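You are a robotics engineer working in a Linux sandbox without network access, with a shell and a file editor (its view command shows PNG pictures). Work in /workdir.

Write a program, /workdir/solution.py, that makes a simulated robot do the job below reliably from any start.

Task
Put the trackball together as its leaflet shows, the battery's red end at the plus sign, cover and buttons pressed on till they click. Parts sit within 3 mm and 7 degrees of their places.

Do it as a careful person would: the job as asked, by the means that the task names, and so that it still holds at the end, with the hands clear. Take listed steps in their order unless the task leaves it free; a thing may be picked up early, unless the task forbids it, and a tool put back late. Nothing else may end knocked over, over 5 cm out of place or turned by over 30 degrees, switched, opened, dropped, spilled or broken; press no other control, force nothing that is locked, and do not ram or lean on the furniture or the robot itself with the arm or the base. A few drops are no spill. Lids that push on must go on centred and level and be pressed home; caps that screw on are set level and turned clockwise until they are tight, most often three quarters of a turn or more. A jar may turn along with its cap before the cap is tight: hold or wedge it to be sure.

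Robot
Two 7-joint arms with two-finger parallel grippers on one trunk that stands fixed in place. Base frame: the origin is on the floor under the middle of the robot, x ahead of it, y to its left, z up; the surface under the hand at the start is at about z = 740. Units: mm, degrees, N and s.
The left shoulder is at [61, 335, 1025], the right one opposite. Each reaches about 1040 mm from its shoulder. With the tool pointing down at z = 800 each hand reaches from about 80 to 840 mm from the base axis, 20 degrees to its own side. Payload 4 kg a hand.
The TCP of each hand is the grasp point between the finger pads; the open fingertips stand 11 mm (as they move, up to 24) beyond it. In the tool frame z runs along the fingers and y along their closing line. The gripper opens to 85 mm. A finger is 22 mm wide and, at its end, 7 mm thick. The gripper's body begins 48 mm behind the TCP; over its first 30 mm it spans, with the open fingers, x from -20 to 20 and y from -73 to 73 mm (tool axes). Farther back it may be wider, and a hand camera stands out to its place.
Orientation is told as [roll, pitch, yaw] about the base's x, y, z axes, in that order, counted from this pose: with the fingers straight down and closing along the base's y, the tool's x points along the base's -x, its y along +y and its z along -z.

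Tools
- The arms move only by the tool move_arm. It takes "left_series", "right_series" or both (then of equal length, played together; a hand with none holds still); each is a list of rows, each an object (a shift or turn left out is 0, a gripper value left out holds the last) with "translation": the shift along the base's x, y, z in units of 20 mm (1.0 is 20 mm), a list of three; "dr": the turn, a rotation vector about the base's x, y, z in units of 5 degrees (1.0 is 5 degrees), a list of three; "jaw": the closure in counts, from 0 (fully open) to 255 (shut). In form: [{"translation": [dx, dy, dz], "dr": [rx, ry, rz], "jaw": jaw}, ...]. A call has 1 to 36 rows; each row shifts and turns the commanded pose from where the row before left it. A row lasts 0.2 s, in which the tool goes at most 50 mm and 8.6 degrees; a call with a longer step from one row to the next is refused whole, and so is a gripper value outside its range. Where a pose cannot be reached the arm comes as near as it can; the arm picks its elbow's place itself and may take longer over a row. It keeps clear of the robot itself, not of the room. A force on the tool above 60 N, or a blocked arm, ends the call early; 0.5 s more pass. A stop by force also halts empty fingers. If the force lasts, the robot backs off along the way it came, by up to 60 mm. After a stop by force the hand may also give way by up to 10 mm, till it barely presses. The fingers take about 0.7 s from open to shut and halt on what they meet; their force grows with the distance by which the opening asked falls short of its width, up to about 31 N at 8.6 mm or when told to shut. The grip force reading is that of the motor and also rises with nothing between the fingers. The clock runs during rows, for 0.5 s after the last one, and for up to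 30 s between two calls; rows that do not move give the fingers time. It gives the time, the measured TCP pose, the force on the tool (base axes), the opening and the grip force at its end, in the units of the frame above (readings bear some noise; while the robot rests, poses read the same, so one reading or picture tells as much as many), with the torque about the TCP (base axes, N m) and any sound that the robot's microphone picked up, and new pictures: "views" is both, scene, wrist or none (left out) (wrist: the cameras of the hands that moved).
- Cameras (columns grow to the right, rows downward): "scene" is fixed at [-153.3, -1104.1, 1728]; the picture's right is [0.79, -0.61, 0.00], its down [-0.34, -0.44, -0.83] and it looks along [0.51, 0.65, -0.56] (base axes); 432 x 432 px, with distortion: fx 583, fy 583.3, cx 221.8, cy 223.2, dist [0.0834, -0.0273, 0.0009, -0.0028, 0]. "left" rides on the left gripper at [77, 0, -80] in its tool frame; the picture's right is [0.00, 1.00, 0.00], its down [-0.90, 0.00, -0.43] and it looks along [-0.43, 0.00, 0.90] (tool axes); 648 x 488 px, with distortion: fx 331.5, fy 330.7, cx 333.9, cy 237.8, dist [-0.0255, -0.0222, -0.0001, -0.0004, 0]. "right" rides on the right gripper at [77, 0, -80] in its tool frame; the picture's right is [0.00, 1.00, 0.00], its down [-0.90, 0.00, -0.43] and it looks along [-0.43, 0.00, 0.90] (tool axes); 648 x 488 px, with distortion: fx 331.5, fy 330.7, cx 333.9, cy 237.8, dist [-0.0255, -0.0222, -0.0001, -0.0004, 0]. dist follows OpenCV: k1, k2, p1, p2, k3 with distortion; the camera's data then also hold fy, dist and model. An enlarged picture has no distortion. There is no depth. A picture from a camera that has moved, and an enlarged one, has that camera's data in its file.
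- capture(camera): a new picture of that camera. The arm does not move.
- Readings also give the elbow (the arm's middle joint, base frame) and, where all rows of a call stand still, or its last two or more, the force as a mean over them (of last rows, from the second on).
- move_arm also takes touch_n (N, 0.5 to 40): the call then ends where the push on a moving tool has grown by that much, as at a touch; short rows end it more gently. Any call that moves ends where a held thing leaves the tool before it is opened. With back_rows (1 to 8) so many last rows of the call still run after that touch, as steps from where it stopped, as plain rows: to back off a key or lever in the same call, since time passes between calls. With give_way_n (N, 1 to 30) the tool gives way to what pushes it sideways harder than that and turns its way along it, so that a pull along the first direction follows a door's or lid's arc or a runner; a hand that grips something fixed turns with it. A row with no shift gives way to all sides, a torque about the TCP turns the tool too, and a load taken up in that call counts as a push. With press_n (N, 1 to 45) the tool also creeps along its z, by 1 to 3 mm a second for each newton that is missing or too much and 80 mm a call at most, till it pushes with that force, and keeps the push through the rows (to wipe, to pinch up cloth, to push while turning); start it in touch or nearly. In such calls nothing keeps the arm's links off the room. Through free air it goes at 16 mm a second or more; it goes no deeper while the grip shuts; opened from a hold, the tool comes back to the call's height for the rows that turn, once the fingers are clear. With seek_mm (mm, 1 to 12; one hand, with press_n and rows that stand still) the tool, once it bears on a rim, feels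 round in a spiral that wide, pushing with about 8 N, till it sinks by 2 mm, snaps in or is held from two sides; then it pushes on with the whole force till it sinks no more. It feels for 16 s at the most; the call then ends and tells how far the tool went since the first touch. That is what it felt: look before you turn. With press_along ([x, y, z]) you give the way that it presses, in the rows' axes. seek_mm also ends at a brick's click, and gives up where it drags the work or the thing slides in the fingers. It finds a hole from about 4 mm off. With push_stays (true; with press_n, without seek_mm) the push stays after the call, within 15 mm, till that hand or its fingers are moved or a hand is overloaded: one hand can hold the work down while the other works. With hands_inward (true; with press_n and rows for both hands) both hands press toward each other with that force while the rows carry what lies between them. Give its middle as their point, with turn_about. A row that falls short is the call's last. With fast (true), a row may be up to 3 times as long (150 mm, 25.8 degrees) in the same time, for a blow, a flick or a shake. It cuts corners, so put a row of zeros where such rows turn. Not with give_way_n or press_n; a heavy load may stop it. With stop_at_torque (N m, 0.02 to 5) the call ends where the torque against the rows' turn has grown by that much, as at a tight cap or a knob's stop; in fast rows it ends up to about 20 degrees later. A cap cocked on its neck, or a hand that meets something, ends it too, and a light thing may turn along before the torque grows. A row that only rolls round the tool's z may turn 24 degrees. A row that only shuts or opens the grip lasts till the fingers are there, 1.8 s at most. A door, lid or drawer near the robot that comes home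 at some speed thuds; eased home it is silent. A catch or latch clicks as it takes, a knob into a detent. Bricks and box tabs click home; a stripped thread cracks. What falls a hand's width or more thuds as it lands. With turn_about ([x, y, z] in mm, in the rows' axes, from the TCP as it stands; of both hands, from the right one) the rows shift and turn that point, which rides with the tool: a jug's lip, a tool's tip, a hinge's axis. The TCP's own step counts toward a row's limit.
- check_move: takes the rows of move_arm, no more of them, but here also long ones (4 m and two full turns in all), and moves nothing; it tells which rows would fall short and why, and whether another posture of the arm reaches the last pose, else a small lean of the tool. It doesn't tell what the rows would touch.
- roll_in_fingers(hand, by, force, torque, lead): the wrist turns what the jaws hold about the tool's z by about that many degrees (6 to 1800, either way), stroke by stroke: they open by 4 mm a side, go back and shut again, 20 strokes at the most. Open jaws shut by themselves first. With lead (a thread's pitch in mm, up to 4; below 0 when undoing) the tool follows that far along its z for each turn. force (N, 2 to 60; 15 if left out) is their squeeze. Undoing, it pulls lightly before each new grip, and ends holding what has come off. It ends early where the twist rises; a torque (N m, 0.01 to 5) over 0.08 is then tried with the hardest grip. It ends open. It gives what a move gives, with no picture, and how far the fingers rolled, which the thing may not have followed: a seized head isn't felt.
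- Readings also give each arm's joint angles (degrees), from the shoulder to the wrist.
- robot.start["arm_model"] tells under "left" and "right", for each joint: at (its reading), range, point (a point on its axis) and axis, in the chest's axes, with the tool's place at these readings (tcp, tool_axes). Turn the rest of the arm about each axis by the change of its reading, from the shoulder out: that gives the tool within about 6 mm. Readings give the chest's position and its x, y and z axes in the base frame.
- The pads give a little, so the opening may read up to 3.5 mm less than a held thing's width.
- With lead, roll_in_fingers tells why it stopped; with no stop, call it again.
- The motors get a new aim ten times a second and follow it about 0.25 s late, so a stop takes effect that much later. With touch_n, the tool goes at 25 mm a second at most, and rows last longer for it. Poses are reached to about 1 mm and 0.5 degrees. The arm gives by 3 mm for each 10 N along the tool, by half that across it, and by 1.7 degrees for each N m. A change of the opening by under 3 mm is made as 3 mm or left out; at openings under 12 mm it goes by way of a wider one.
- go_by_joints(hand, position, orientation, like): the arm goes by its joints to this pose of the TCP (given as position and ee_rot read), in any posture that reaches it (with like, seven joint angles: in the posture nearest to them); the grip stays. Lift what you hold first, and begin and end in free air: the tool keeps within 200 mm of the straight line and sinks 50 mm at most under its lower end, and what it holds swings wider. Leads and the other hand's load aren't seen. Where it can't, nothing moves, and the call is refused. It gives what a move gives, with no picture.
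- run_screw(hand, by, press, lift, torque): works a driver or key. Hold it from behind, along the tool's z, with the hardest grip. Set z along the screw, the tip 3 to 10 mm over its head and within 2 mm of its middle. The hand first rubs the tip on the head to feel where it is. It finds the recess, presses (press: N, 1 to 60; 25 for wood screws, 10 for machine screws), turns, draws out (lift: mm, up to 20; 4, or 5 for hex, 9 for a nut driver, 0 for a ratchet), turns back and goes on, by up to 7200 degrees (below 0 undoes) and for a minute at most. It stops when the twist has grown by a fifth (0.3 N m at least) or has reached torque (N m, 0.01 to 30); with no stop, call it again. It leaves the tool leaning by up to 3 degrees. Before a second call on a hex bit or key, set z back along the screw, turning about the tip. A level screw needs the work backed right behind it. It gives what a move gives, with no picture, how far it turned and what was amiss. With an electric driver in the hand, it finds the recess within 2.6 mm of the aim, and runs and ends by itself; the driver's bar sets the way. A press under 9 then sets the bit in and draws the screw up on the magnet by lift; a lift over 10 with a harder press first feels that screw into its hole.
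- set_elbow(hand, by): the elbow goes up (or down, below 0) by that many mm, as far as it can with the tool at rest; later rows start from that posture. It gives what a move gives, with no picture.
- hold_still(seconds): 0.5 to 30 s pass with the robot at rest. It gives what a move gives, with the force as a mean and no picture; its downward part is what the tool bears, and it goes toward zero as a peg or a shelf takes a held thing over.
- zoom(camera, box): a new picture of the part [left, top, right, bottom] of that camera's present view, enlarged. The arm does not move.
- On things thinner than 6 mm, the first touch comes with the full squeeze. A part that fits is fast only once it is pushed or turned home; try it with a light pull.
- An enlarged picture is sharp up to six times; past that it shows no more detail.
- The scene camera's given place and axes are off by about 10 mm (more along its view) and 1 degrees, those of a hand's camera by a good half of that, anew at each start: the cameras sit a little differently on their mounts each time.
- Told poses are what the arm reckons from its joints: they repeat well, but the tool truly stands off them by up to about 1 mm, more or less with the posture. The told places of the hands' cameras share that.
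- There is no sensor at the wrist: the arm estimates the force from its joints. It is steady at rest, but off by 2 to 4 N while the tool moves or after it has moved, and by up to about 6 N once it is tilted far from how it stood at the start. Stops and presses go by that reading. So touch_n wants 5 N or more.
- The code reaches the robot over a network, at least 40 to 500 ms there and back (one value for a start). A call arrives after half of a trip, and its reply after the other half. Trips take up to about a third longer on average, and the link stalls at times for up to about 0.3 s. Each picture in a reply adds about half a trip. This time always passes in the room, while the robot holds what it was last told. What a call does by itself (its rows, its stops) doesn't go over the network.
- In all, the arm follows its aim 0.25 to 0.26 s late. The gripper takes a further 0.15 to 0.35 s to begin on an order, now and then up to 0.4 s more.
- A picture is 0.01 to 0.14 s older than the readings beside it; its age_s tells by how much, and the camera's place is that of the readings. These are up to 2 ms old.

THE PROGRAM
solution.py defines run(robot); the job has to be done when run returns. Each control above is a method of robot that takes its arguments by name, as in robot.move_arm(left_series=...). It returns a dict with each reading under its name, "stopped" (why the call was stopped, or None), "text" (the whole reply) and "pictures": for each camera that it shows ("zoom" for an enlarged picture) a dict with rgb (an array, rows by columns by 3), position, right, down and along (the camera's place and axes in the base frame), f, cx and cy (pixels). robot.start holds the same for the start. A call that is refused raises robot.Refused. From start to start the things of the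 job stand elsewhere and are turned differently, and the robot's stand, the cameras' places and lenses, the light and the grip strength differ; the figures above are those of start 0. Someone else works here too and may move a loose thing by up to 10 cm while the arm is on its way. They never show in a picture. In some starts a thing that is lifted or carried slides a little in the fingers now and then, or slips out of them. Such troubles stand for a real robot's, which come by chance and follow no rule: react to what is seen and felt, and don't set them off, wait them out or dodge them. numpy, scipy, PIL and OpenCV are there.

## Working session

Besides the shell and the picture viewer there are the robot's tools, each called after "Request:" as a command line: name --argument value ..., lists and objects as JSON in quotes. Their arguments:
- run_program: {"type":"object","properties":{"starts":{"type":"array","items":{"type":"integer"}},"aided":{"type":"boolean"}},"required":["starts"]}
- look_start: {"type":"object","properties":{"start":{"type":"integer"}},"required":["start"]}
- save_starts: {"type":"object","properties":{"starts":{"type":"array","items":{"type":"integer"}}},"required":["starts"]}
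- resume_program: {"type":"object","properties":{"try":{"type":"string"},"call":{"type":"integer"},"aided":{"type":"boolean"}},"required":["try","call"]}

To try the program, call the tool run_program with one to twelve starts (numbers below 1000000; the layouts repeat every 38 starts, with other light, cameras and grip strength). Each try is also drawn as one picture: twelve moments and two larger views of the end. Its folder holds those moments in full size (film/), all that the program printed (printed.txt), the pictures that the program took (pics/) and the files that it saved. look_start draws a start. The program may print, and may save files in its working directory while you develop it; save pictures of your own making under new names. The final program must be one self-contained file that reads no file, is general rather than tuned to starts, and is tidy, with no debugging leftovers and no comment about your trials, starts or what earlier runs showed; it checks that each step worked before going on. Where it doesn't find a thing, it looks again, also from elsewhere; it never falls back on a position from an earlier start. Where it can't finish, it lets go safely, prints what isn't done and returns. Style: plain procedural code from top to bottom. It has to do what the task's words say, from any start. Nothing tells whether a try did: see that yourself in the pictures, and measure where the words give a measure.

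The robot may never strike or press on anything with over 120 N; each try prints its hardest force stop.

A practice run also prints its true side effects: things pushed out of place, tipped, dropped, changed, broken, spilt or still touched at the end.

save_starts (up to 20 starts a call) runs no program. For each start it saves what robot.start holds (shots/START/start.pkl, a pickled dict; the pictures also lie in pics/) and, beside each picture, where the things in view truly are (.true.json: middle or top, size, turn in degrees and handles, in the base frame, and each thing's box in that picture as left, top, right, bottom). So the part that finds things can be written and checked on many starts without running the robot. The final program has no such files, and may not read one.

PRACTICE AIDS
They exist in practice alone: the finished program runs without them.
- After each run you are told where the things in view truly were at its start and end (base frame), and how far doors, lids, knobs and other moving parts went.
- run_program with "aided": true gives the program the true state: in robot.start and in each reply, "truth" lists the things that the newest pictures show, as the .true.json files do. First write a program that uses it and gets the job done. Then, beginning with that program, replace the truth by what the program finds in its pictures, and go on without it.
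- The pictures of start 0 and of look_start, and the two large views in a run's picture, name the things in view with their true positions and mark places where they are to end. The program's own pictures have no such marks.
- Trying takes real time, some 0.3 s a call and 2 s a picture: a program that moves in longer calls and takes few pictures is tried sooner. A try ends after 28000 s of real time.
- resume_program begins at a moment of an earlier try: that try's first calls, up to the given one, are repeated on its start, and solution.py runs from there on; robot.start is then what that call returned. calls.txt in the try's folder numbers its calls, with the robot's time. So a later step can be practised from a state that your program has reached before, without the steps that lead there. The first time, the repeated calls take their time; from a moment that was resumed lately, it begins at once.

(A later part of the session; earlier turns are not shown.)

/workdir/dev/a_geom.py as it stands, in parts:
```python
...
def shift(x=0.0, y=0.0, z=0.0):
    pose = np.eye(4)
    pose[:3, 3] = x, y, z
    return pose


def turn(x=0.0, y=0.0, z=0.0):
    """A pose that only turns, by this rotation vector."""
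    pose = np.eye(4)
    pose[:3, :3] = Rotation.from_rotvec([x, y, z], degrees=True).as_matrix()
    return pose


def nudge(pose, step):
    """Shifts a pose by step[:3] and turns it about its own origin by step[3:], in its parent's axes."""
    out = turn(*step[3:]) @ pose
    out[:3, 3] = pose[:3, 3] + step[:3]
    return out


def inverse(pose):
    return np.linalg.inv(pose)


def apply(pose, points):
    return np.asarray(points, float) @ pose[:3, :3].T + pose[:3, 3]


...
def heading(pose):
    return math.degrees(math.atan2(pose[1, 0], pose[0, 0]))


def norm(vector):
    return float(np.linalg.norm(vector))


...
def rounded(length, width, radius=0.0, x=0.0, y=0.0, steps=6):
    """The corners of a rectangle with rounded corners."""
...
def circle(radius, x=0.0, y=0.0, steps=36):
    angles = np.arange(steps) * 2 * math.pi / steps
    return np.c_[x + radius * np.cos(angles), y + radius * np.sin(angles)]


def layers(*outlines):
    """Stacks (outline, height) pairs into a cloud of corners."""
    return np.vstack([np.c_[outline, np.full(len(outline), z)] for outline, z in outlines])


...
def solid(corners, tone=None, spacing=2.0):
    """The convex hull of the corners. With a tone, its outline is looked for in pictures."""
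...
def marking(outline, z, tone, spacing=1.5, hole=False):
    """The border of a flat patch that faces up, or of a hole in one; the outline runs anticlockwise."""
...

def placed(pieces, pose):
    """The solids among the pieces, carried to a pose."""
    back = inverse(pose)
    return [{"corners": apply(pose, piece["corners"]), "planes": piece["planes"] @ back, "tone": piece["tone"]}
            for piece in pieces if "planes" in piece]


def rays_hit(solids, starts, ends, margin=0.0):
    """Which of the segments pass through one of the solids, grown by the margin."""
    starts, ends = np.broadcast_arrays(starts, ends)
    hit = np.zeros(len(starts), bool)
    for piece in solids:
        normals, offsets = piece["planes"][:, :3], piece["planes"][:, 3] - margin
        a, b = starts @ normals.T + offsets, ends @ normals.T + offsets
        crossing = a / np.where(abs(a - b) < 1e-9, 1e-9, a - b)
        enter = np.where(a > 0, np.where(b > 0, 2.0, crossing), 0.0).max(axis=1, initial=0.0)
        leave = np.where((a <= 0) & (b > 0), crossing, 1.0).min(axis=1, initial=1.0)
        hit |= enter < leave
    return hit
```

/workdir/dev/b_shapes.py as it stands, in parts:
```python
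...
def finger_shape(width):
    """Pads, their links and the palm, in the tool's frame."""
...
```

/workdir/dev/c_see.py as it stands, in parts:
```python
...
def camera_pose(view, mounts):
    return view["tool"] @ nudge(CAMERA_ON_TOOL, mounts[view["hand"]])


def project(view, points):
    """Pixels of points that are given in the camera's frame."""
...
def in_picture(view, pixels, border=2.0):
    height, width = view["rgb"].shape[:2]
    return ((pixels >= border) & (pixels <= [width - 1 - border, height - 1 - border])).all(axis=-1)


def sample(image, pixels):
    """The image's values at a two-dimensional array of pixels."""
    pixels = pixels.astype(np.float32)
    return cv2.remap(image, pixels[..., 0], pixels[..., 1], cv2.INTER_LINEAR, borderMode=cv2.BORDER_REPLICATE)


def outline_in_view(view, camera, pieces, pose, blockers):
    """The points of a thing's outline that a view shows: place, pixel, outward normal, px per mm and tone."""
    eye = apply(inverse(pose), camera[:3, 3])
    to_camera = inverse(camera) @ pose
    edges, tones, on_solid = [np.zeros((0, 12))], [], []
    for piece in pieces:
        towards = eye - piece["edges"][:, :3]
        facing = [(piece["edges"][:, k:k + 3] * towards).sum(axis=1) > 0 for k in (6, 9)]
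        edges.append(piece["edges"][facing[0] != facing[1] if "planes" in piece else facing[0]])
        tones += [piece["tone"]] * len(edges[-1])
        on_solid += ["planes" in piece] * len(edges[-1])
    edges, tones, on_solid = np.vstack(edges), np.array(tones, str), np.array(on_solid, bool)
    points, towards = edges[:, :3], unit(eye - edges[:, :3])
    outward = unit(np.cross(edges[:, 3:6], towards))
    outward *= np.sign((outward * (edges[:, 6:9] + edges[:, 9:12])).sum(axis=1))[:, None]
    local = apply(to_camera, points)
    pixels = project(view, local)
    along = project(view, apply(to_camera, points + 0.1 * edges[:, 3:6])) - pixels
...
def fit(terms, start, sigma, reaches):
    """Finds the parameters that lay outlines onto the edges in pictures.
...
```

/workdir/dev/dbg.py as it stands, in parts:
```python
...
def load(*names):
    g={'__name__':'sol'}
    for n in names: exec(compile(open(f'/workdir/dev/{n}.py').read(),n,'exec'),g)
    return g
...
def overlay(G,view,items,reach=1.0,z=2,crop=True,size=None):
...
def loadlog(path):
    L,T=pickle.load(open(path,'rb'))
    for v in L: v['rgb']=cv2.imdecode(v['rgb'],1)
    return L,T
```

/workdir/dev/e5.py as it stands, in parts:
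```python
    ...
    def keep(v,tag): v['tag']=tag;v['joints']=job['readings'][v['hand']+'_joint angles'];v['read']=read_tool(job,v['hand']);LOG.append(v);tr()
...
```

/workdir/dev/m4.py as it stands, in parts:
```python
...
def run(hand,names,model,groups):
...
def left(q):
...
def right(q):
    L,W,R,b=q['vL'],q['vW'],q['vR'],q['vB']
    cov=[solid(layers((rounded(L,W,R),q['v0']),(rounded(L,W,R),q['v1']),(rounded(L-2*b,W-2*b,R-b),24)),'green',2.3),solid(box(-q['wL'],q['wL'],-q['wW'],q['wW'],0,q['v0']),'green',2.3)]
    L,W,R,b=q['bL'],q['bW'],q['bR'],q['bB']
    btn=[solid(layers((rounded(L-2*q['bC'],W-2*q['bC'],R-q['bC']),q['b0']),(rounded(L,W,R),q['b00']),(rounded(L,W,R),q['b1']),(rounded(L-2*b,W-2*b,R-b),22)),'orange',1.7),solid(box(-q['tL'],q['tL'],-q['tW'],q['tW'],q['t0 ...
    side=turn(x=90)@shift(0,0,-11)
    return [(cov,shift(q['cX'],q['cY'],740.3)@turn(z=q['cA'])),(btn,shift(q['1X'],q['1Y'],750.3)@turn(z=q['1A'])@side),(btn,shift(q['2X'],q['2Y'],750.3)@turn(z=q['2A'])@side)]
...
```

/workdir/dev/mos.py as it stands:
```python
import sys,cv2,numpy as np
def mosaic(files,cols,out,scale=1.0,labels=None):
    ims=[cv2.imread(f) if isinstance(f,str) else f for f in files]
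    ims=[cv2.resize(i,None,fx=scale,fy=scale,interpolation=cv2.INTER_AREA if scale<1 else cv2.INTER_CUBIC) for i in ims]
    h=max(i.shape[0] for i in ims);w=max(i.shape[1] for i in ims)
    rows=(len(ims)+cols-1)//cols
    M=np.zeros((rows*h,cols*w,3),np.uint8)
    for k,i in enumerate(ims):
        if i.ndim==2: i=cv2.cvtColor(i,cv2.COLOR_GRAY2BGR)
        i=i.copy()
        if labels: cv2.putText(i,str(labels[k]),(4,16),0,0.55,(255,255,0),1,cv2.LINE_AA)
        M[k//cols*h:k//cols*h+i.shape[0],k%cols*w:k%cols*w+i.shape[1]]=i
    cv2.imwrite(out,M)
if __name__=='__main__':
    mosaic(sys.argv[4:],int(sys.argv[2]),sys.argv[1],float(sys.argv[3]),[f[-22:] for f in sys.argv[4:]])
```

```bash
cd /workdir/dev && python3 - <<'E'
p='a_geom.py';s=open(p).read()
old=s[s.index("def placed("):s.index("def rays_hit")]
new='''def placed(pieces, pose):
    """The pieces of a shape, carried to a pose."""
    out, back = [], inverse(pose)
    for piece in pieces:
        edges = (piece["edges"].reshape(-1, 3) @ pose[:3, :3].T).reshape(-1, 12)
        edges[:, :3] += pose[:3, 3]
        out.append({"edges": edges, "tone": piece["tone"]})
        if "planes" in piece:
            out[-1].update(corners=apply(pose, piece["corners"]), planes=piece["planes"] @ back)
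    return out


def solids_of(pieces):
    return [piece for piece in pieces if "planes" in piece]


'''
s=s.replace(old,new)
old=s[s.index("def rays_hit"):]
new='''def rays_hit(pieces, starts, ends, margin=0.0):
    """Which of the segments pass through one of the solids, grown by the margin."""
    starts, ends = np.broadcast_arrays(starts, ends)
    hit = np.zeros(len(starts), bool)
    for piece in solids_of(pieces):
        normals, offsets = piece["planes"][:, :3], piece["planes"][:, 3] - margin
        a, b = starts @ normals.T + offsets, ends @ normals.T + offsets
        crossing = a / np.where(abs(a - b) < 1e-9, 1e-9, a - b)
        enter = np.where(a > 0, np.where(b > 0, 2.0, crossing), 0.0).max(axis=1, initial=0.0)
        leave = np.where((a <= 0) & (b > 0), crossing, 1.0).min(axis=1, initial=1.0)
        hit |= enter < leave
    return hit


'''
s=s.replace(old,new)
open(p,'w').write(s)
p='c_see.py';s=open(p).read()
s=s.replace('''    for piece in pieces:
        if "planes" in piece:
            same = (on_solid & (tones == piece["tone"]))[keep, None]
            keep[keep] = ~rays_hit([piece], (beside + towards * 0.6)[keep] - 80 * same * towards[keep], eye, -0.1)
''','''    for piece in solids_of(pieces):
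        same = (on_solid & (tones == piece["tone"]))[keep, None]
        keep[keep] = ~rays_hit([piece], (beside + towards * 0.6)[keep] - 80 * same * towards[keep], eye, -0.1)
''')
open(p,'w').write(s)
E
cat > e_find.py <<'E'
# ---------------------------------------------------------------------------
# Finding things on the table
# ---------------------------------------------------------------------------

CELL, MAP_CORNER, MAP_SIZE = 2.0, np.array([320.0, -560.0]), (300, 560)

# For each kind of thing: its colour, the height of its coloured top, that top's outline, and a hole in it.
LOOKS = {"base": ("dark", 8, rounded(128, 136, 15), None),
         "sensor": ("green", 2, rounded(44, 24), rounded(18, 24)),
         "battery": ("blue", 9, rounded(36, 14), None),
         "cup": ("pale", 10, circle(26), circle(12)),
         "cover": ("teal", 18, rounded(78, 38, 8), None),
         "button": ("orange", 20, rounded(52, 20, 5), None),
         "ball": ("red", 24, circle(22), None)}

# The ways in which each kind of thing can rest on the table, about the middle of its coloured top.
HALF_TURN = turn(z=180)
ON_SIDE = shift(0, 15.5, 10) @ turn(x=90)
RESTS = {"base": [turn(z=angle) for angle in (0, 90, 180, 270)],
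         "sensor": [shift()],
         "battery": [shift(7, 0, 7), HALF_TURN @ shift(7, 0, 7)],
         "cup": [shift()],
         "cover": [shift()],
         "button": [shift(), shift(z=7), ON_SIDE, HALF_TURN @ ON_SIDE, shift(z=22) @ turn(x=180)],
         "ball": [shift(z=22)]}


def ramp(values, low, high):
    return np.clip((values - low) / (high - low), 0, 1)


def colours_of(view):
    """For each colour, how much each pixel has it; "open" marks the pixels that the fingers do not hide."""
    if "colours" not in view:
        smooth = cv2.GaussianBlur(view["rgb"].astype(np.float32), (0, 0), 1.0)
        red, green, blue = np.moveaxis(np.log(smooth + 8), 2, 0)
        u, v = red - green, blue - green
        neutral = ramp(v - 0.5 * u, -0.6, -0.35) * ramp(abs(u - 0.1), 0.45, 0.3)
        view["colours"] = {"red": ramp(u, 0.9, 1.3) * ramp(v, -0.8, -0.6),
                           "orange": ramp(u - v, 1.2, 1.6) * ramp(v, -0.55, -0.75),
                           "teal": ramp(u, -0.1, -0.4) * ramp(v, -0.45, -0.3),
                           "green": ramp(u, 0.05, -0.25) * ramp(v, -0.2, -0.4),
                           "blue": ramp(v - u, -0.1, 0.2) * ramp(v, -0.15, 0.05),
                           "pale": neutral * ramp(green, 3.8, 4.3), "dark": neutral * ramp(green, 4.8, 4.4)}
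    return view["colours"]


def from_above(job, view, image, height):
    """An image of a view laid onto the table's map at a height, and the cells that the view shows."""
    hidden = np.zeros(image.shape[:2], np.uint8)
    to_camera = inverse(camera_pose(view, job["mounts"]))
    for piece in finger_shape(round(view["width"])):
        corners = project(view, apply(to_camera @ view["tool"], piece["corners"]))
        cv2.fillConvexPoly(hidden, cv2.convexHull(corners.astype(np.int32)), 1)
    cells = np.stack([*np.meshgrid(*map(np.arange, MAP_SIZE), indexing="ij"), np.zeros(MAP_SIZE)], axis=-1)
    local = apply(to_camera, cells * CELL + [*MAP_CORNER, TABLE + height])
    pixels = project(view, local)
    shown = in_picture(view, pixels) & (local[..., 2] > 30) & (sample(cv2.dilate(hidden, np.ones((9, 9))), pixels) == 0)
    return sample(image.astype(np.float32), pixels), shown


def colour_map(job, views, colour, height):
    layers_seen = [from_above(job, view, colours_of(view)[colour], height) for view in views]
    total = sum(values * shown for values, shown in layers_seen)
    return (total / np.maximum(sum(shown * 1.0 for _, shown in layers_seen), 1)).astype(np.float32)


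def stamp(outline, angle, radius):
    """A turned outline, filled, on a square of map cells."""
    image = np.zeros((2 * radius + 1,) * 2, np.uint8)
    corners = apply(turn(z=angle), layers((outline, 0)))[:, 1::-1] / CELL + radius
    return cv2.fillConvexPoly(image, (corners * 16).astype(np.int32), 1, shift=4)


def best_matches(image, kernels, count, apart):
    """The best places of turned kernels on a map: (response, pose on the table) for each."""
    responses = np.array([cv2.filter2D(image, -1, kernel, borderType=cv2.BORDER_CONSTANT) for kernel in kernels.values()])
    best, matches = responses.max(axis=0), []
    for _ in range(count):
        row, column = np.unravel_index(best.argmax(), best.shape)
        angle = list(kernels)[responses[:, row, column].argmax()]
        matches.append((float(best[row, column]), shift(*(MAP_CORNER + [row * CELL, column * CELL]), TABLE) @ turn(z=angle)))
        cv2.circle(best, (int(column), int(row)), round(apart / CELL), -1.0, -1)
    return matches


def patches_like(job, kind, views):
    """Where the views show a patch with the colour and outline of a kind of thing."""
    colour, height, outline, hole = LOOKS[kind]
    radius, kernels = round(np.linalg.norm(outline, axis=1).max() / CELL) + 8, {}
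    for angle in [0] if kind in ("cup", "ball") else range(0, 180, 10):
        whole = stamp(outline, angle, radius)
        inside = whole if hole is None else whole * (1 - stamp(hole, angle, radius))
        around = cv2.dilate(whole, np.ones((3, 3)), iterations=5) - whole
        kernels[angle] = (inside / inside.sum() - around / around.sum()).astype(np.float32)
    matches = best_matches(colour_map(job, views, colour, height), kernels, 6, 0.9 * np.ptp(outline[:, 1]))
    return [pose for response, pose in matches if response > max(0.15, 0.4 * matches[0][0])]


def find_leaflet(job, views):
    """The pose of the leaflet's foot, where pale card begins behind the bare table."""
    strips = [rounded(12, 400, 0, x) for x in (6, -6)]
    kernels = {angle: (stamp(strips[0], angle, 102) - 1.0 * stamp(strips[1], angle, 102)).astype(np.float32) / 1200
               for angle in range(-12, 13, 3)}
    response, pose = best_matches(colour_map(job, views, "pale", 2), kernels, 1, 1)[0]
    return pose if response > 0.15 else None


def refine(job, pieces, pose, views, sigma, reaches, others=()):
    """Lays a shape onto the views. Gives its pose, and the share and number of outline points that lie on edges."""
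    terms = []
    for view in views:
        camera = camera_pose(view, job["mounts"])
        if in_picture(view, project(view, apply(inverse(camera), pose[:3, 3])), -60):
            terms.append((view, pieces, lambda step, camera=camera: (camera, nudge(pose, step)),
                          placed(finger_shape(round(view["width"])), view["tool"]) + list(others)))
    if not terms:
        return pose, 0.0, 0
    step, _, counts = fit(terms, np.zeros(6), sigma, reaches)
    return nudge(pose, step), counts[:, 1].sum() / max(counts[:, 0].sum(), 1), counts[:, 1].sum()


def candidates(job, kind, pieces, views):
    """The poses at which the views show a kind of thing, as (share of outline found, pose), best first."""
    found = []
    loose = 0.01 if kind == "base" else 1.0
    for patch in patches_like(job, kind, views):
        if "leaflet" in job["poses"] and np.all(abs(apply(inverse(job["poses"]["leaflet"]), patch[:3, 3])[:2] - [150, 0]) < [150, 210]):
            continue
        fits = []
        for rest in RESTS[kind]:
            pose = refine(job, pieces, patch @ rest, views, [6, 6, loose, loose, loose, 8], [8, 5])[0]
            fits.append(refine(job, pieces, pose, views, [3, 3, 3 * loose, 6 * loose, 6 * loose, 5], [3, 2, 1.5, 1.5]))
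        pose, share, count = max(fits, key=lambda result: result[1])
        if count >= 20:
            found.append((share, pose))
    return sorted(found, key=lambda candidate: -candidate[0])


E
cat > t6.py <<'E'
from dbg import *
import time
G=load('a_geom','b_shapes','c_see','e_find');globals().update({k:v for k,v in G.items() if k[0]!='_'})
LOGS=sorted(glob.glob('/workdir/runs/009*/log.pkl')+glob.glob('/workdir/runs/010*/log.pkl'))
KIND={'trackball base':'base','sensor board':'sensor','blue battery':'battery','bearing cup':'cup','palm cover':'cover','click button':'button','trackball ball':'ball'}
M=pickle.load(open('/tmp/mounts.pkl','rb'))
MID={'base':14.5,'sensor':5,'battery':0,'cup':8,'cover':12,'button':11,'ball':0}
if __name__=='__main__':
  for f in LOGS:
    L,T=loadlog(f);job={'mounts':{h:M[f,h] for h in('left','right')},'poses':{}};V=[v for v in L if v['tag']=='survey'];t0=time.time()
    lf=find_leaflet(job,V);t=[t for t in T if t['name']=='trackball leaflet'][0];job['poses']['leaflet']=lf
    out=['leaf %s %.0f'%((lf[:2,3]-t['centre'][:2]+[96,0]).round(),heading(lf))]
    for k in LOOKS:
        C=candidates(job,k,SHAPES[k],V);tr=[t for t in T if KIND.get(t['name'])==k];s=k[:3]
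        for sc,P in C:
            c=apply(P,[0,0,MID[k]]);t=min(tr,key=lambda t:norm(c-t['centre']));d=norm(c-t['centre'])
            tilt=math.degrees(math.acos(P[2,2]))
            if d<25:
                dy=heading(P)-t['yaw']-(90 if k=='button' else 0);m=360 if k in('base','battery') else 180;dy=(dy+m/2)%m-m/2
                s+=' %.2f d%.1f'%(sc,d)+('' if k in('cup','ball') else ' y%.0f'%dy)+(' t%.0f/%d'%(tilt,t['tilt']) if k!='ball' and (tilt>4 or t['tilt']) else '')
            else: s+=' (%.2f)'%sc
        out.append(s)
    print(f[18:-8],'|'.join(out),round(time.time()-t0,1))
E
python3 t6.py
```

```text
start0 leaf [  0. -11.] 0|bas 0.77 d1.4 y0 (0.14) (0.14)|sen 0.78 d2.5 y-0 (0.31) (0.27) (0.24) (0.21) (0.16)|bat 0.79 d3.3 y1 0.79 d3.3 y2 0.40 d10.2 y-3 (0.25) (0.20) (0.18)|cup 0.58 d1.6 (0.27)|cov 0.88 d3.6 y0 0.47 d23.9 y-1 t6/0 (0.46) 0.45 d22.9 y0|but 0.93 d1.8 y1 t9/0 0.85 d1.3 y-1 0.71 d4.6 y-1 t70/0 0.70 d4.7 y0 t70/0 (0.56) (0.47)|bal 0.76 d5.6 (0.56) 4.8
start13 leaf [  0. -10.] 0|bas 0.71 d1.0 y-0|sen 0.73 d1.6 y-1 (0.25) (0.23) (0.19) (0.16) (0.12)|bat 0.73 d1.6 y0 0.69 d1.1 y-0 0.61 d2.9 y-1|cup 0.48 d1.9|cov 0.76 d4.7 y-0 (0.22) (0.19)|but 0.80 d1.6 y-1 0.64 d3.2 y-0 (0.52) (0.51) (0.38) (0.36)|bal (0.62) 0.62 d4.1 (0.27) 4.2
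start10 leaf [  2. -11.] 0|bas 0.71 d2.3 y0|sen 0.68 d2.6 y0 (0.24) (0.21) (0.15)|bat 0.84 d2.6 y0 (0.39) (0.33) 0.33 d11.3 y0 0.32 d10.1 y1 (0.24)|cup 0.60 d2.4 (0.36) (0.27)|cov 0.76 d2.5 y-1 t6/0 0.35 d23.1 y-1 t5/0 0.28 d24.0 y-0|but 0.61 d2.1 y42 t92/90 0.61 d0.3 y-9 t90/90 (0.50) (0.48) (0.34) (0.28)|bal 0.54 d3.7 (0.45) (0.19) 4.1
start17 leaf [1. 6.] 0|bas 0.78 d1.1 y0 (0.13)|sen 0.80 d1.3 y0 (0.27) (0.19) (0.17)|bat 0.79 d0.6 y1 0.79 d0.6 y1 (0.35) 0.33 d9.9 y-0 (0.30) (0.20)|cup 0.67 d0.8|cov 0.89 d2.0 y0 (0.64) 0.48 d20.1 y0 t4/0 (0.37) (0.25)|but 0.88 d0.8 y2 t6/0 0.72 d1.3 y0 (0.64) (0.52) (0.45) (0.27)|bal 0.66 d2.8 (0.51) 4.3
start19 leaf [0. 4.] 0|bas 0.68 d1.6 y-0 (0.23) (0.11)|sen 0.82 d10.2 y-0 (0.28) (0.23) (0.22) (0.16) (0.12)|bat 0.68 d1.1 y-0 0.67 d1.1 y-0 0.21 d3.4 y-180 (0.20)|cup 0.51 d1.6|cov 0.69 d1.5 y1|but 0.80 d2.3 y0 (0.77) 0.74 d2.7 y-1 t7/0 (0.55) (0.48) (0.43)|bal (0.51) 0.47 d2.5 4.1
start2 leaf [ 0. 10.] 0|bas 0.87 d1.4 y0 (0.13)|sen 0.90 d1.5 y-0 (0.30) (0.18) (0.16)|bat 0.90 d1.5 y-1 0.90 d1.4 y-1 0.90 d1.4 y-1 (0.35) (0.32) (0.24)|cup 0.63 d1.9|cov 0.96 d2.7 y0 (0.70) (0.50) 0.46 d21.4 y1 t5/0 (0.38)|but 0.91 d1.5 y-0 0.81 d1.8 y-0 (0.63) (0.52) (0.48) (0.31)|bal 0.50 d0.6 (0.41) (0.22) 4.0
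start22 leaf [ 2. -8.] 0|bas 0.81 d1.5 y-0|sen 0.76 d2.5 y-0 (0.25) (0.23) (0.17) (0.16) (0.14)|bat 0.70 d1.0 y2 0.69 d1.3 y2 0.69 d0.7 y1 (0.41) (0.38)|cup 0.59 d2.0|cov 0.81 d2.6 y0 0.41 d21.9 y0 (0.29)|but 0.73 d2.2 y0 t92/90 0.72 d2.1 y1 t7/0 (0.47) (0.46) 0.43 d7.4 y1 t7/0 0.37 d11.0 y-0 t6/0|bal (0.88) 0.55 d2.1 (0.20) 4.2
start23 leaf [1. 6.] 0|bas 0.78 d1.6 y0 (0.35) (0.24)|sen 0.81 d6.9 y-0 (0.29) (0.25) (0.21) (0.18)|bat 0.77 d2.6 y-0 0.67 d5.2 y1 t8/0 0.39 d10.4 y-0 t4/0 (0.25)|cup 0.55 d1.8|cov 0.85 d2.8 y0 0.45 d23.2 y0 0.42 d23.0 y1|but 0.91 d1.7 y-1 t5/0 0.83 d1.7 y-1 (0.72) (0.56) (0.51) (0.42)|bal (0.49) 0.43 d3.0 4.0
start25 leaf [ 2. -8.] 0|bas 0.79 d2.0 y-0|sen 0.77 d1.0 y-0 t5/0 (0.24) (0.21) (0.20) (0.19) (0.16)|bat 0.86 d1.1 y-2 0.85 d1.3 y-2 (0.54) (0.54) (0.43) (0.39)|cup (0.23)|cov 0.88 d2.8 y1 (0.64) 0.46 d20.0 y-0 t5/0 0.44 d22.4 y0 t5/0 (0.43)|but 0.91 d3.3 y1 t12/0 0.87 d2.7 y0 0.57 d6.1 y-0 t176/0 (0.45) (0.30) (0.20)|bal (0.64) 0.51 d3.4 (0.22) 4.4
start29 leaf [-2. -8.] 0|bas 0.74 d1.3 y0 (0.28) (0.23) (0.16)|sen 0.80 d1.9 y-0 (0.35) (0.26) (0.25) (0.20) (0.18)|bat 0.82 d1.5 y-0 (0.41) 0.38 d7.4 y0 (0.27) 0.27 d12.3 y-3 t6/0 (0.21)|cup 0.61 d1.7 (0.38)|cov 0.85 d1.9 y0 0.43 d23.4 y-0|but 0.83 d1.8 y-0 t6/0 0.78 d2.2 y-2 (0.61) (0.53) (0.42) 0.38 d12.2 y-0 t5/0|bal 0.51 d1.3 (0.40) 4.5
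start5 leaf [ 1. -7.] 0|bas 0.75 d0.5 y0|sen 0.83 d1.2 y-1 t6/0 (0.22) (0.21) (0.21) (0.18) (0.17)|bat 0.72 d0.6 y2 0.72 d0.6 y2 0.70 d0.5 y2 (0.40) (0.38)|cup 0.78 d0.7 (0.44)|cov 0.86 d2.9 y0 (0.44) (0.36)|but 0.77 d1.6 y-1 t9/0 0.74 d0.3 y1 0.42 d9.7 y-1 t8/0 0.38 d11.0 y-1 t6/0 0.34 d11.0 y1 0.34 d10.8 y0|bal (0.66) 0.60 d1.3 4.2
start6 leaf [  0. -10.] 0|bas 0.72 d1.3 y-0|sen 0.89 d3.0 y-0 0.27 d15.1 y-86 t6/0 (0.27) (0.21) (0.20) (0.17)|bat 0.71 d2.6 y-0 0.71 d2.5 y-0 0.51 d7.3 y-1 (0.40) (0.34)|cup|cov 0.82 d3.1 y-0|but 0.79 d3.5 y0 t10/0 0.74 d2.7 y-2 t16/19 0.58 d5.6 y-4 t73/19 (0.49) 0.47 d11.2 y-4 t7/19 0.44 d10.2 y0 t4/0|bal (0.66) 0.54 d5.1 (0.31) 3.9
start7 leaf [ 0. -8.] 0|bas 0.86 d0.8 y0 (0.43)|sen 0.86 d1.3 y0 (0.28) (0.25) (0.25) (0.19)|bat 0.70 d1.0 y1 0.69 d1.0 y1 0.53 d8.9 y-0 (0.49) (0.26) (0.16)|cup 0.67 d0.7|cov 0.92 d2.9 y-0 (0.75) (0.56) 0.42 d23.9 y-0 t5/0 (0.39)|but 0.90 d1.4 y-0 t5/0 0.88 d0.9 y-1 t4/0 (0.73) (0.51) (0.38) (0.38)|bal 0.70 d1.1 (0.54) 3.9
start9 leaf [  0. -10.] 0|bas 0.83 d0.8 y0|sen 0.89 d1.1 y-0 (0.28) (0.23) (0.20) (0.18)|bat 0.77 d2.1 y-2 0.77 d2.0 y-1 (0.48) 0.43 d10.3 y-1 (0.29) (0.21)|cup 0.67 d0.9|cov 0.75 d2.8 y-1 (0.46) (0.28) (0.25)|but 0.81 d1.5 y-1 t9/0 0.80 d1.7 y-0 t5/0 (0.53) (0.47) (0.41) (0.32)|bal 0.61 d1.7 (0.49) (0.22) 3.8
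```

```bash
cd /workdir/dev && python3 - <<'E'
p='dbg.py';s=open(p).read()
s=s.replace("""    for v in L: v['rgb']=cv2.imdecode(v['rgb'],1)
""","""    bias={v['hand']:v['tool'][:3,3]-v['read'][:3,3] for v in L if v['tag']=='start'}
    for v in L: v['rgb']=cv2.imdecode(v['rgb'],1);v['tool'][:3,3]-=bias[v['hand']]
""")
open(p,'w').write(s)
E
python3 t5.py >/dev/null; cat > t7.py <<'E'
from t6 import *
out=[]
for s,k,n in [('22','ball',2),('25','ball',2),('19','button',2),('7','cover',2),('19','sensor',1),('25','cup',1),('13','cup',1)]:
    f=[f for f in LOGS if f'start{s}/' in f][0]
    L,T=loadlog(f);job={'mounts':{h:M[f,h] for h in('left','right')},'poses':{}};V=[v for v in L if v['tag']=='survey']
    for sc,P in candidates(job,k,SHAPES[k],V)[:n]:
        print(s,k,round(sc,2),P[:3,3],[t['centre'] for t in T if KIND.get(t['name'])==k]);c=0
        for v in V:
            cam=camera_pose(v,job['mounts'])
            if in_picture(v,project(v,apply(inverse(cam),P[:3,3])),0) and c<3: out.append(overlay(G,v,[(cam,SHAPES[k],P,[])],1.5,3,size=200));c+=1
        out+=[np.zeros((10,10,3),'uint8')]*(3-c)
mosaic(out,9,'/tmp/m.png')
E
python3 t7.py
```

```text
22 ball 0.88 [551.28 407.69 765.21] [[692.0, 8.0, 762.0]]
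22 ball 0.51 [692.95   7.49 763.13] [[692.0, 8.0, 762.0]]
25 ball 0.63 [602.41 355.37 766.55] [[731.0, -39.0, 762.0]]
25 ball 0.51 [732.96 -39.16 763.02] [[731.0, -39.0, 762.0]]
19 button 0.89 [ 545.58 -139.19  745.35] [[547.0, -140.0, 758.0], [570.0, -257.0, 751.0]]
19 button 0.85 [ 570.22 -255.22  737.92] [[547.0, -140.0, 758.0], [570.0, -257.0, 751.0]]
7 cover 0.89 [ 561.07 -182.45  735.87] [[560.0, -183.0, 752.0]]
7 cover 0.75 [ 390.49 -506.4   743.91] [[560.0, -183.0, 752.0]]
19 sensor 0.83 [439.66 -33.56 736.3 ] [[440.0, -34.0, 745.0]]
25 cup 0.2 [ 550.09 -272.27  737.48] [[538.0, 168.0, 748.0]]
13 cup 0.66 [575.72 138.32 739.45] [[576.0, 139.0, 748.0]]
```

View /tmp/m.png

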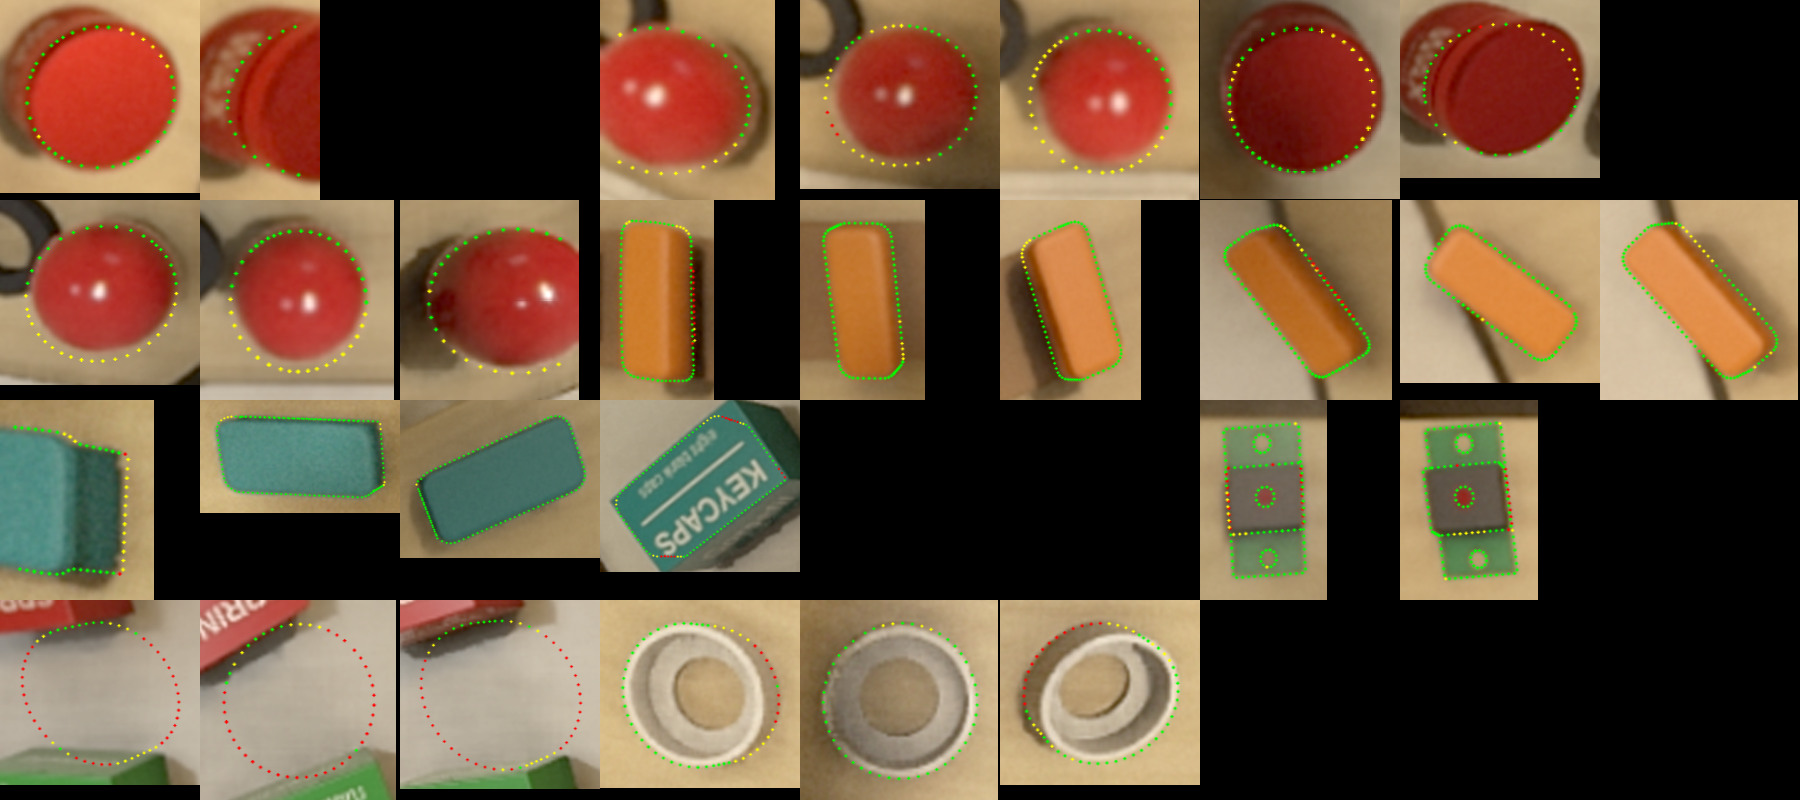

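```bash
cd /workdir/dev && cat > t8.py <<'E'
from m4 import *
import m4
mosaic([gam(z['rgb'],0.8) for z in Z],6,'/tmp/m.png',0.45,[f"{i}{z['hand'][0]}" for i,z in enumerate(Z)])
E
python3 t8.py
```

```text
(no output)
```

View /tmp/m.png

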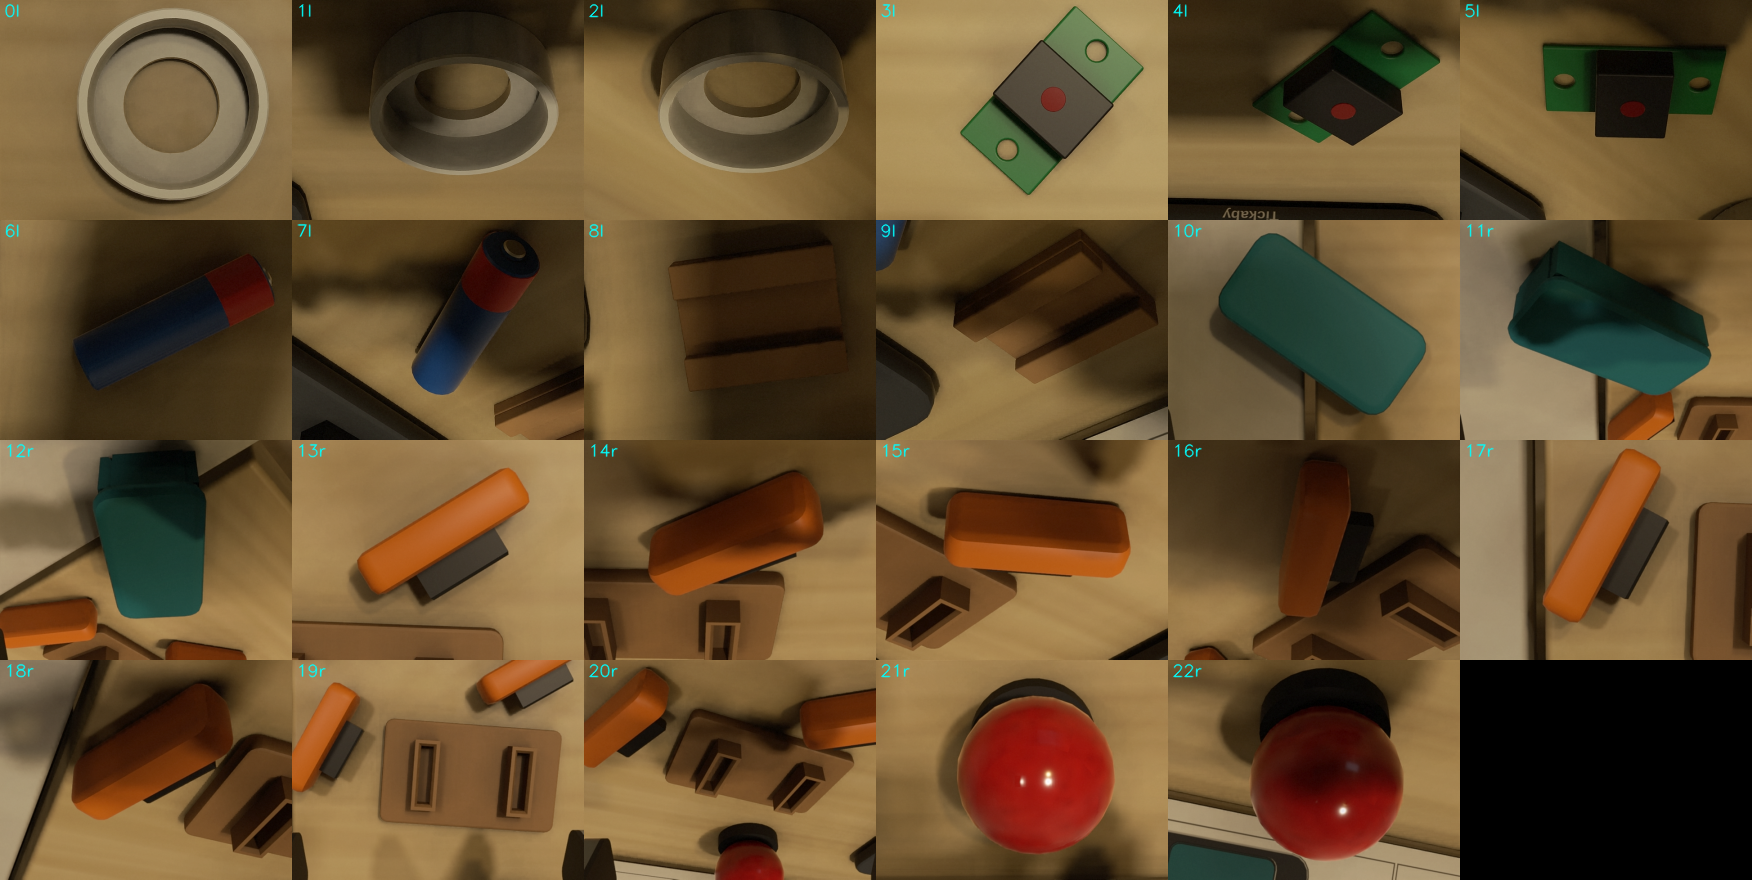

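```bash
cd /workdir/dev && cat > t8.py <<'E'
from m4 import *
def left2(q):
    a=left(q)
    cup=[marking(circle(q['cR'],steps=48),q['cH'],'white',4),marking(circle(q['iR'],steps=48),q['cH'],'light',4,True)]
    return [(cup,a[0][1])]+a[1:]
o,q=run('left',dict(cX=517,cY=216,cR=25.7,iR=23,cH=16,hR=14,hZ=3,sX=508,sY=123,sA=138,sL=22,sW=12,sT=1.6,kL=9,kH=10,dR=3,oR=2.75,oD=17,bX=632,bY=205,bA=119,b1=12,b2=23.5,bR=7,bR2=7.1),left2,[(0,1,2),(0,),(3,4,5),(6,7)])
k=np.arange(400)+0.5;hh=1-2*k/400;ar=k*math.pi*(3-5**.5);ac=np.sqrt(1-hh**2);SP=np.c_[ac*np.cos(ar),ac*np.sin(ar),hh]
def right2(q):
    return right(q)+[([solid(SP*q['aR'],'red',6)],shift(q['aX'],q['aY'],q['aZ']))]
o2,q=run('right',dict(aR=21.5,aX=689,aY=-53,aZ=766,cX=514,cY=-162,cA=-125,vL=78,vW=38,vR=8,vB=2,v0=18,v1=22,wL=36,wW=16,**{'1X':567,'1Y':-49,'1A':-51,'2X':601,'2Y':-143,'2A':-20},bL=52,bW=20,bR=5,bB=2,bC=1,b0=10,b00=11,b1=20,tL=13,tW=2.5,t0=0.5),right2,[(10,11,12),(13,14,15,16),(17,18),(21,22)])
mosaic(o[:3]+o2[-2:],5,'/tmp/m.png')
E
python3 t8.py | grep '{' | tail -4 | sed -n '1p;4p'
```

```text
{'mx': -4.21, 'my': -5.67, 'mz': -4.19, 'rx': 0.36, 'ry': 0.53, 'rz': -0.15, 'cX': 519.12, 'cY': 216.38, 'cR': 26.12, 'iR': 23.31, 'cH': 15.04, 'hR': 14.03, 'hZ': 2.82, 'sX': 509.33, 'sY': 123.68, 'sA': 138.26, 'sL': 21.99, 'sW': 12.01, 'sT': -1.39, 'kL': 9.04, 'kH': 8.18, 'dR': 3.11, 'oR': 2.48, 'oD': 17.12, 'bX': 633.74, 'bY': 205.75, 'bA': 119.08, 'b1': 10.99, 'b2': 22.94, 'bR': 6.9, 'bR2': 7.04}
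{'mx': -0.01, 'my': -4.5, 'mz': -6.07, 'rx': -0.39, 'ry': 0.21, 'rz': 0.31, 'aR': 22.1, 'aX': 688.91, 'aY': -53.21, 'aZ': 766.79, 'cX': 514.1, 'cY': -163.2, 'cA': -125.42, 'vL': 77.7, 'vW': 38.11, 'vR': 8.0, 'vB': 1.81, 'v0': 20.42, 'v1': 20.64, 'wL': 36.53, 'wW': 16.79, '1X': 567.14, '1Y': -49.25, '1A': -59.03, '2X': 601.04, '2Y': -143.71, '2A': -28.57, 'bL': 52.17, 'bW': 20.22, 'bR': 5.15, 'bB': 1.34, 'bC': 1.67, 'b0': 9.03, 'b00': 11.74, 'b1': 19.3, 'tL': 13.11, 'tW': 2.02, 't0': 0.03}
```

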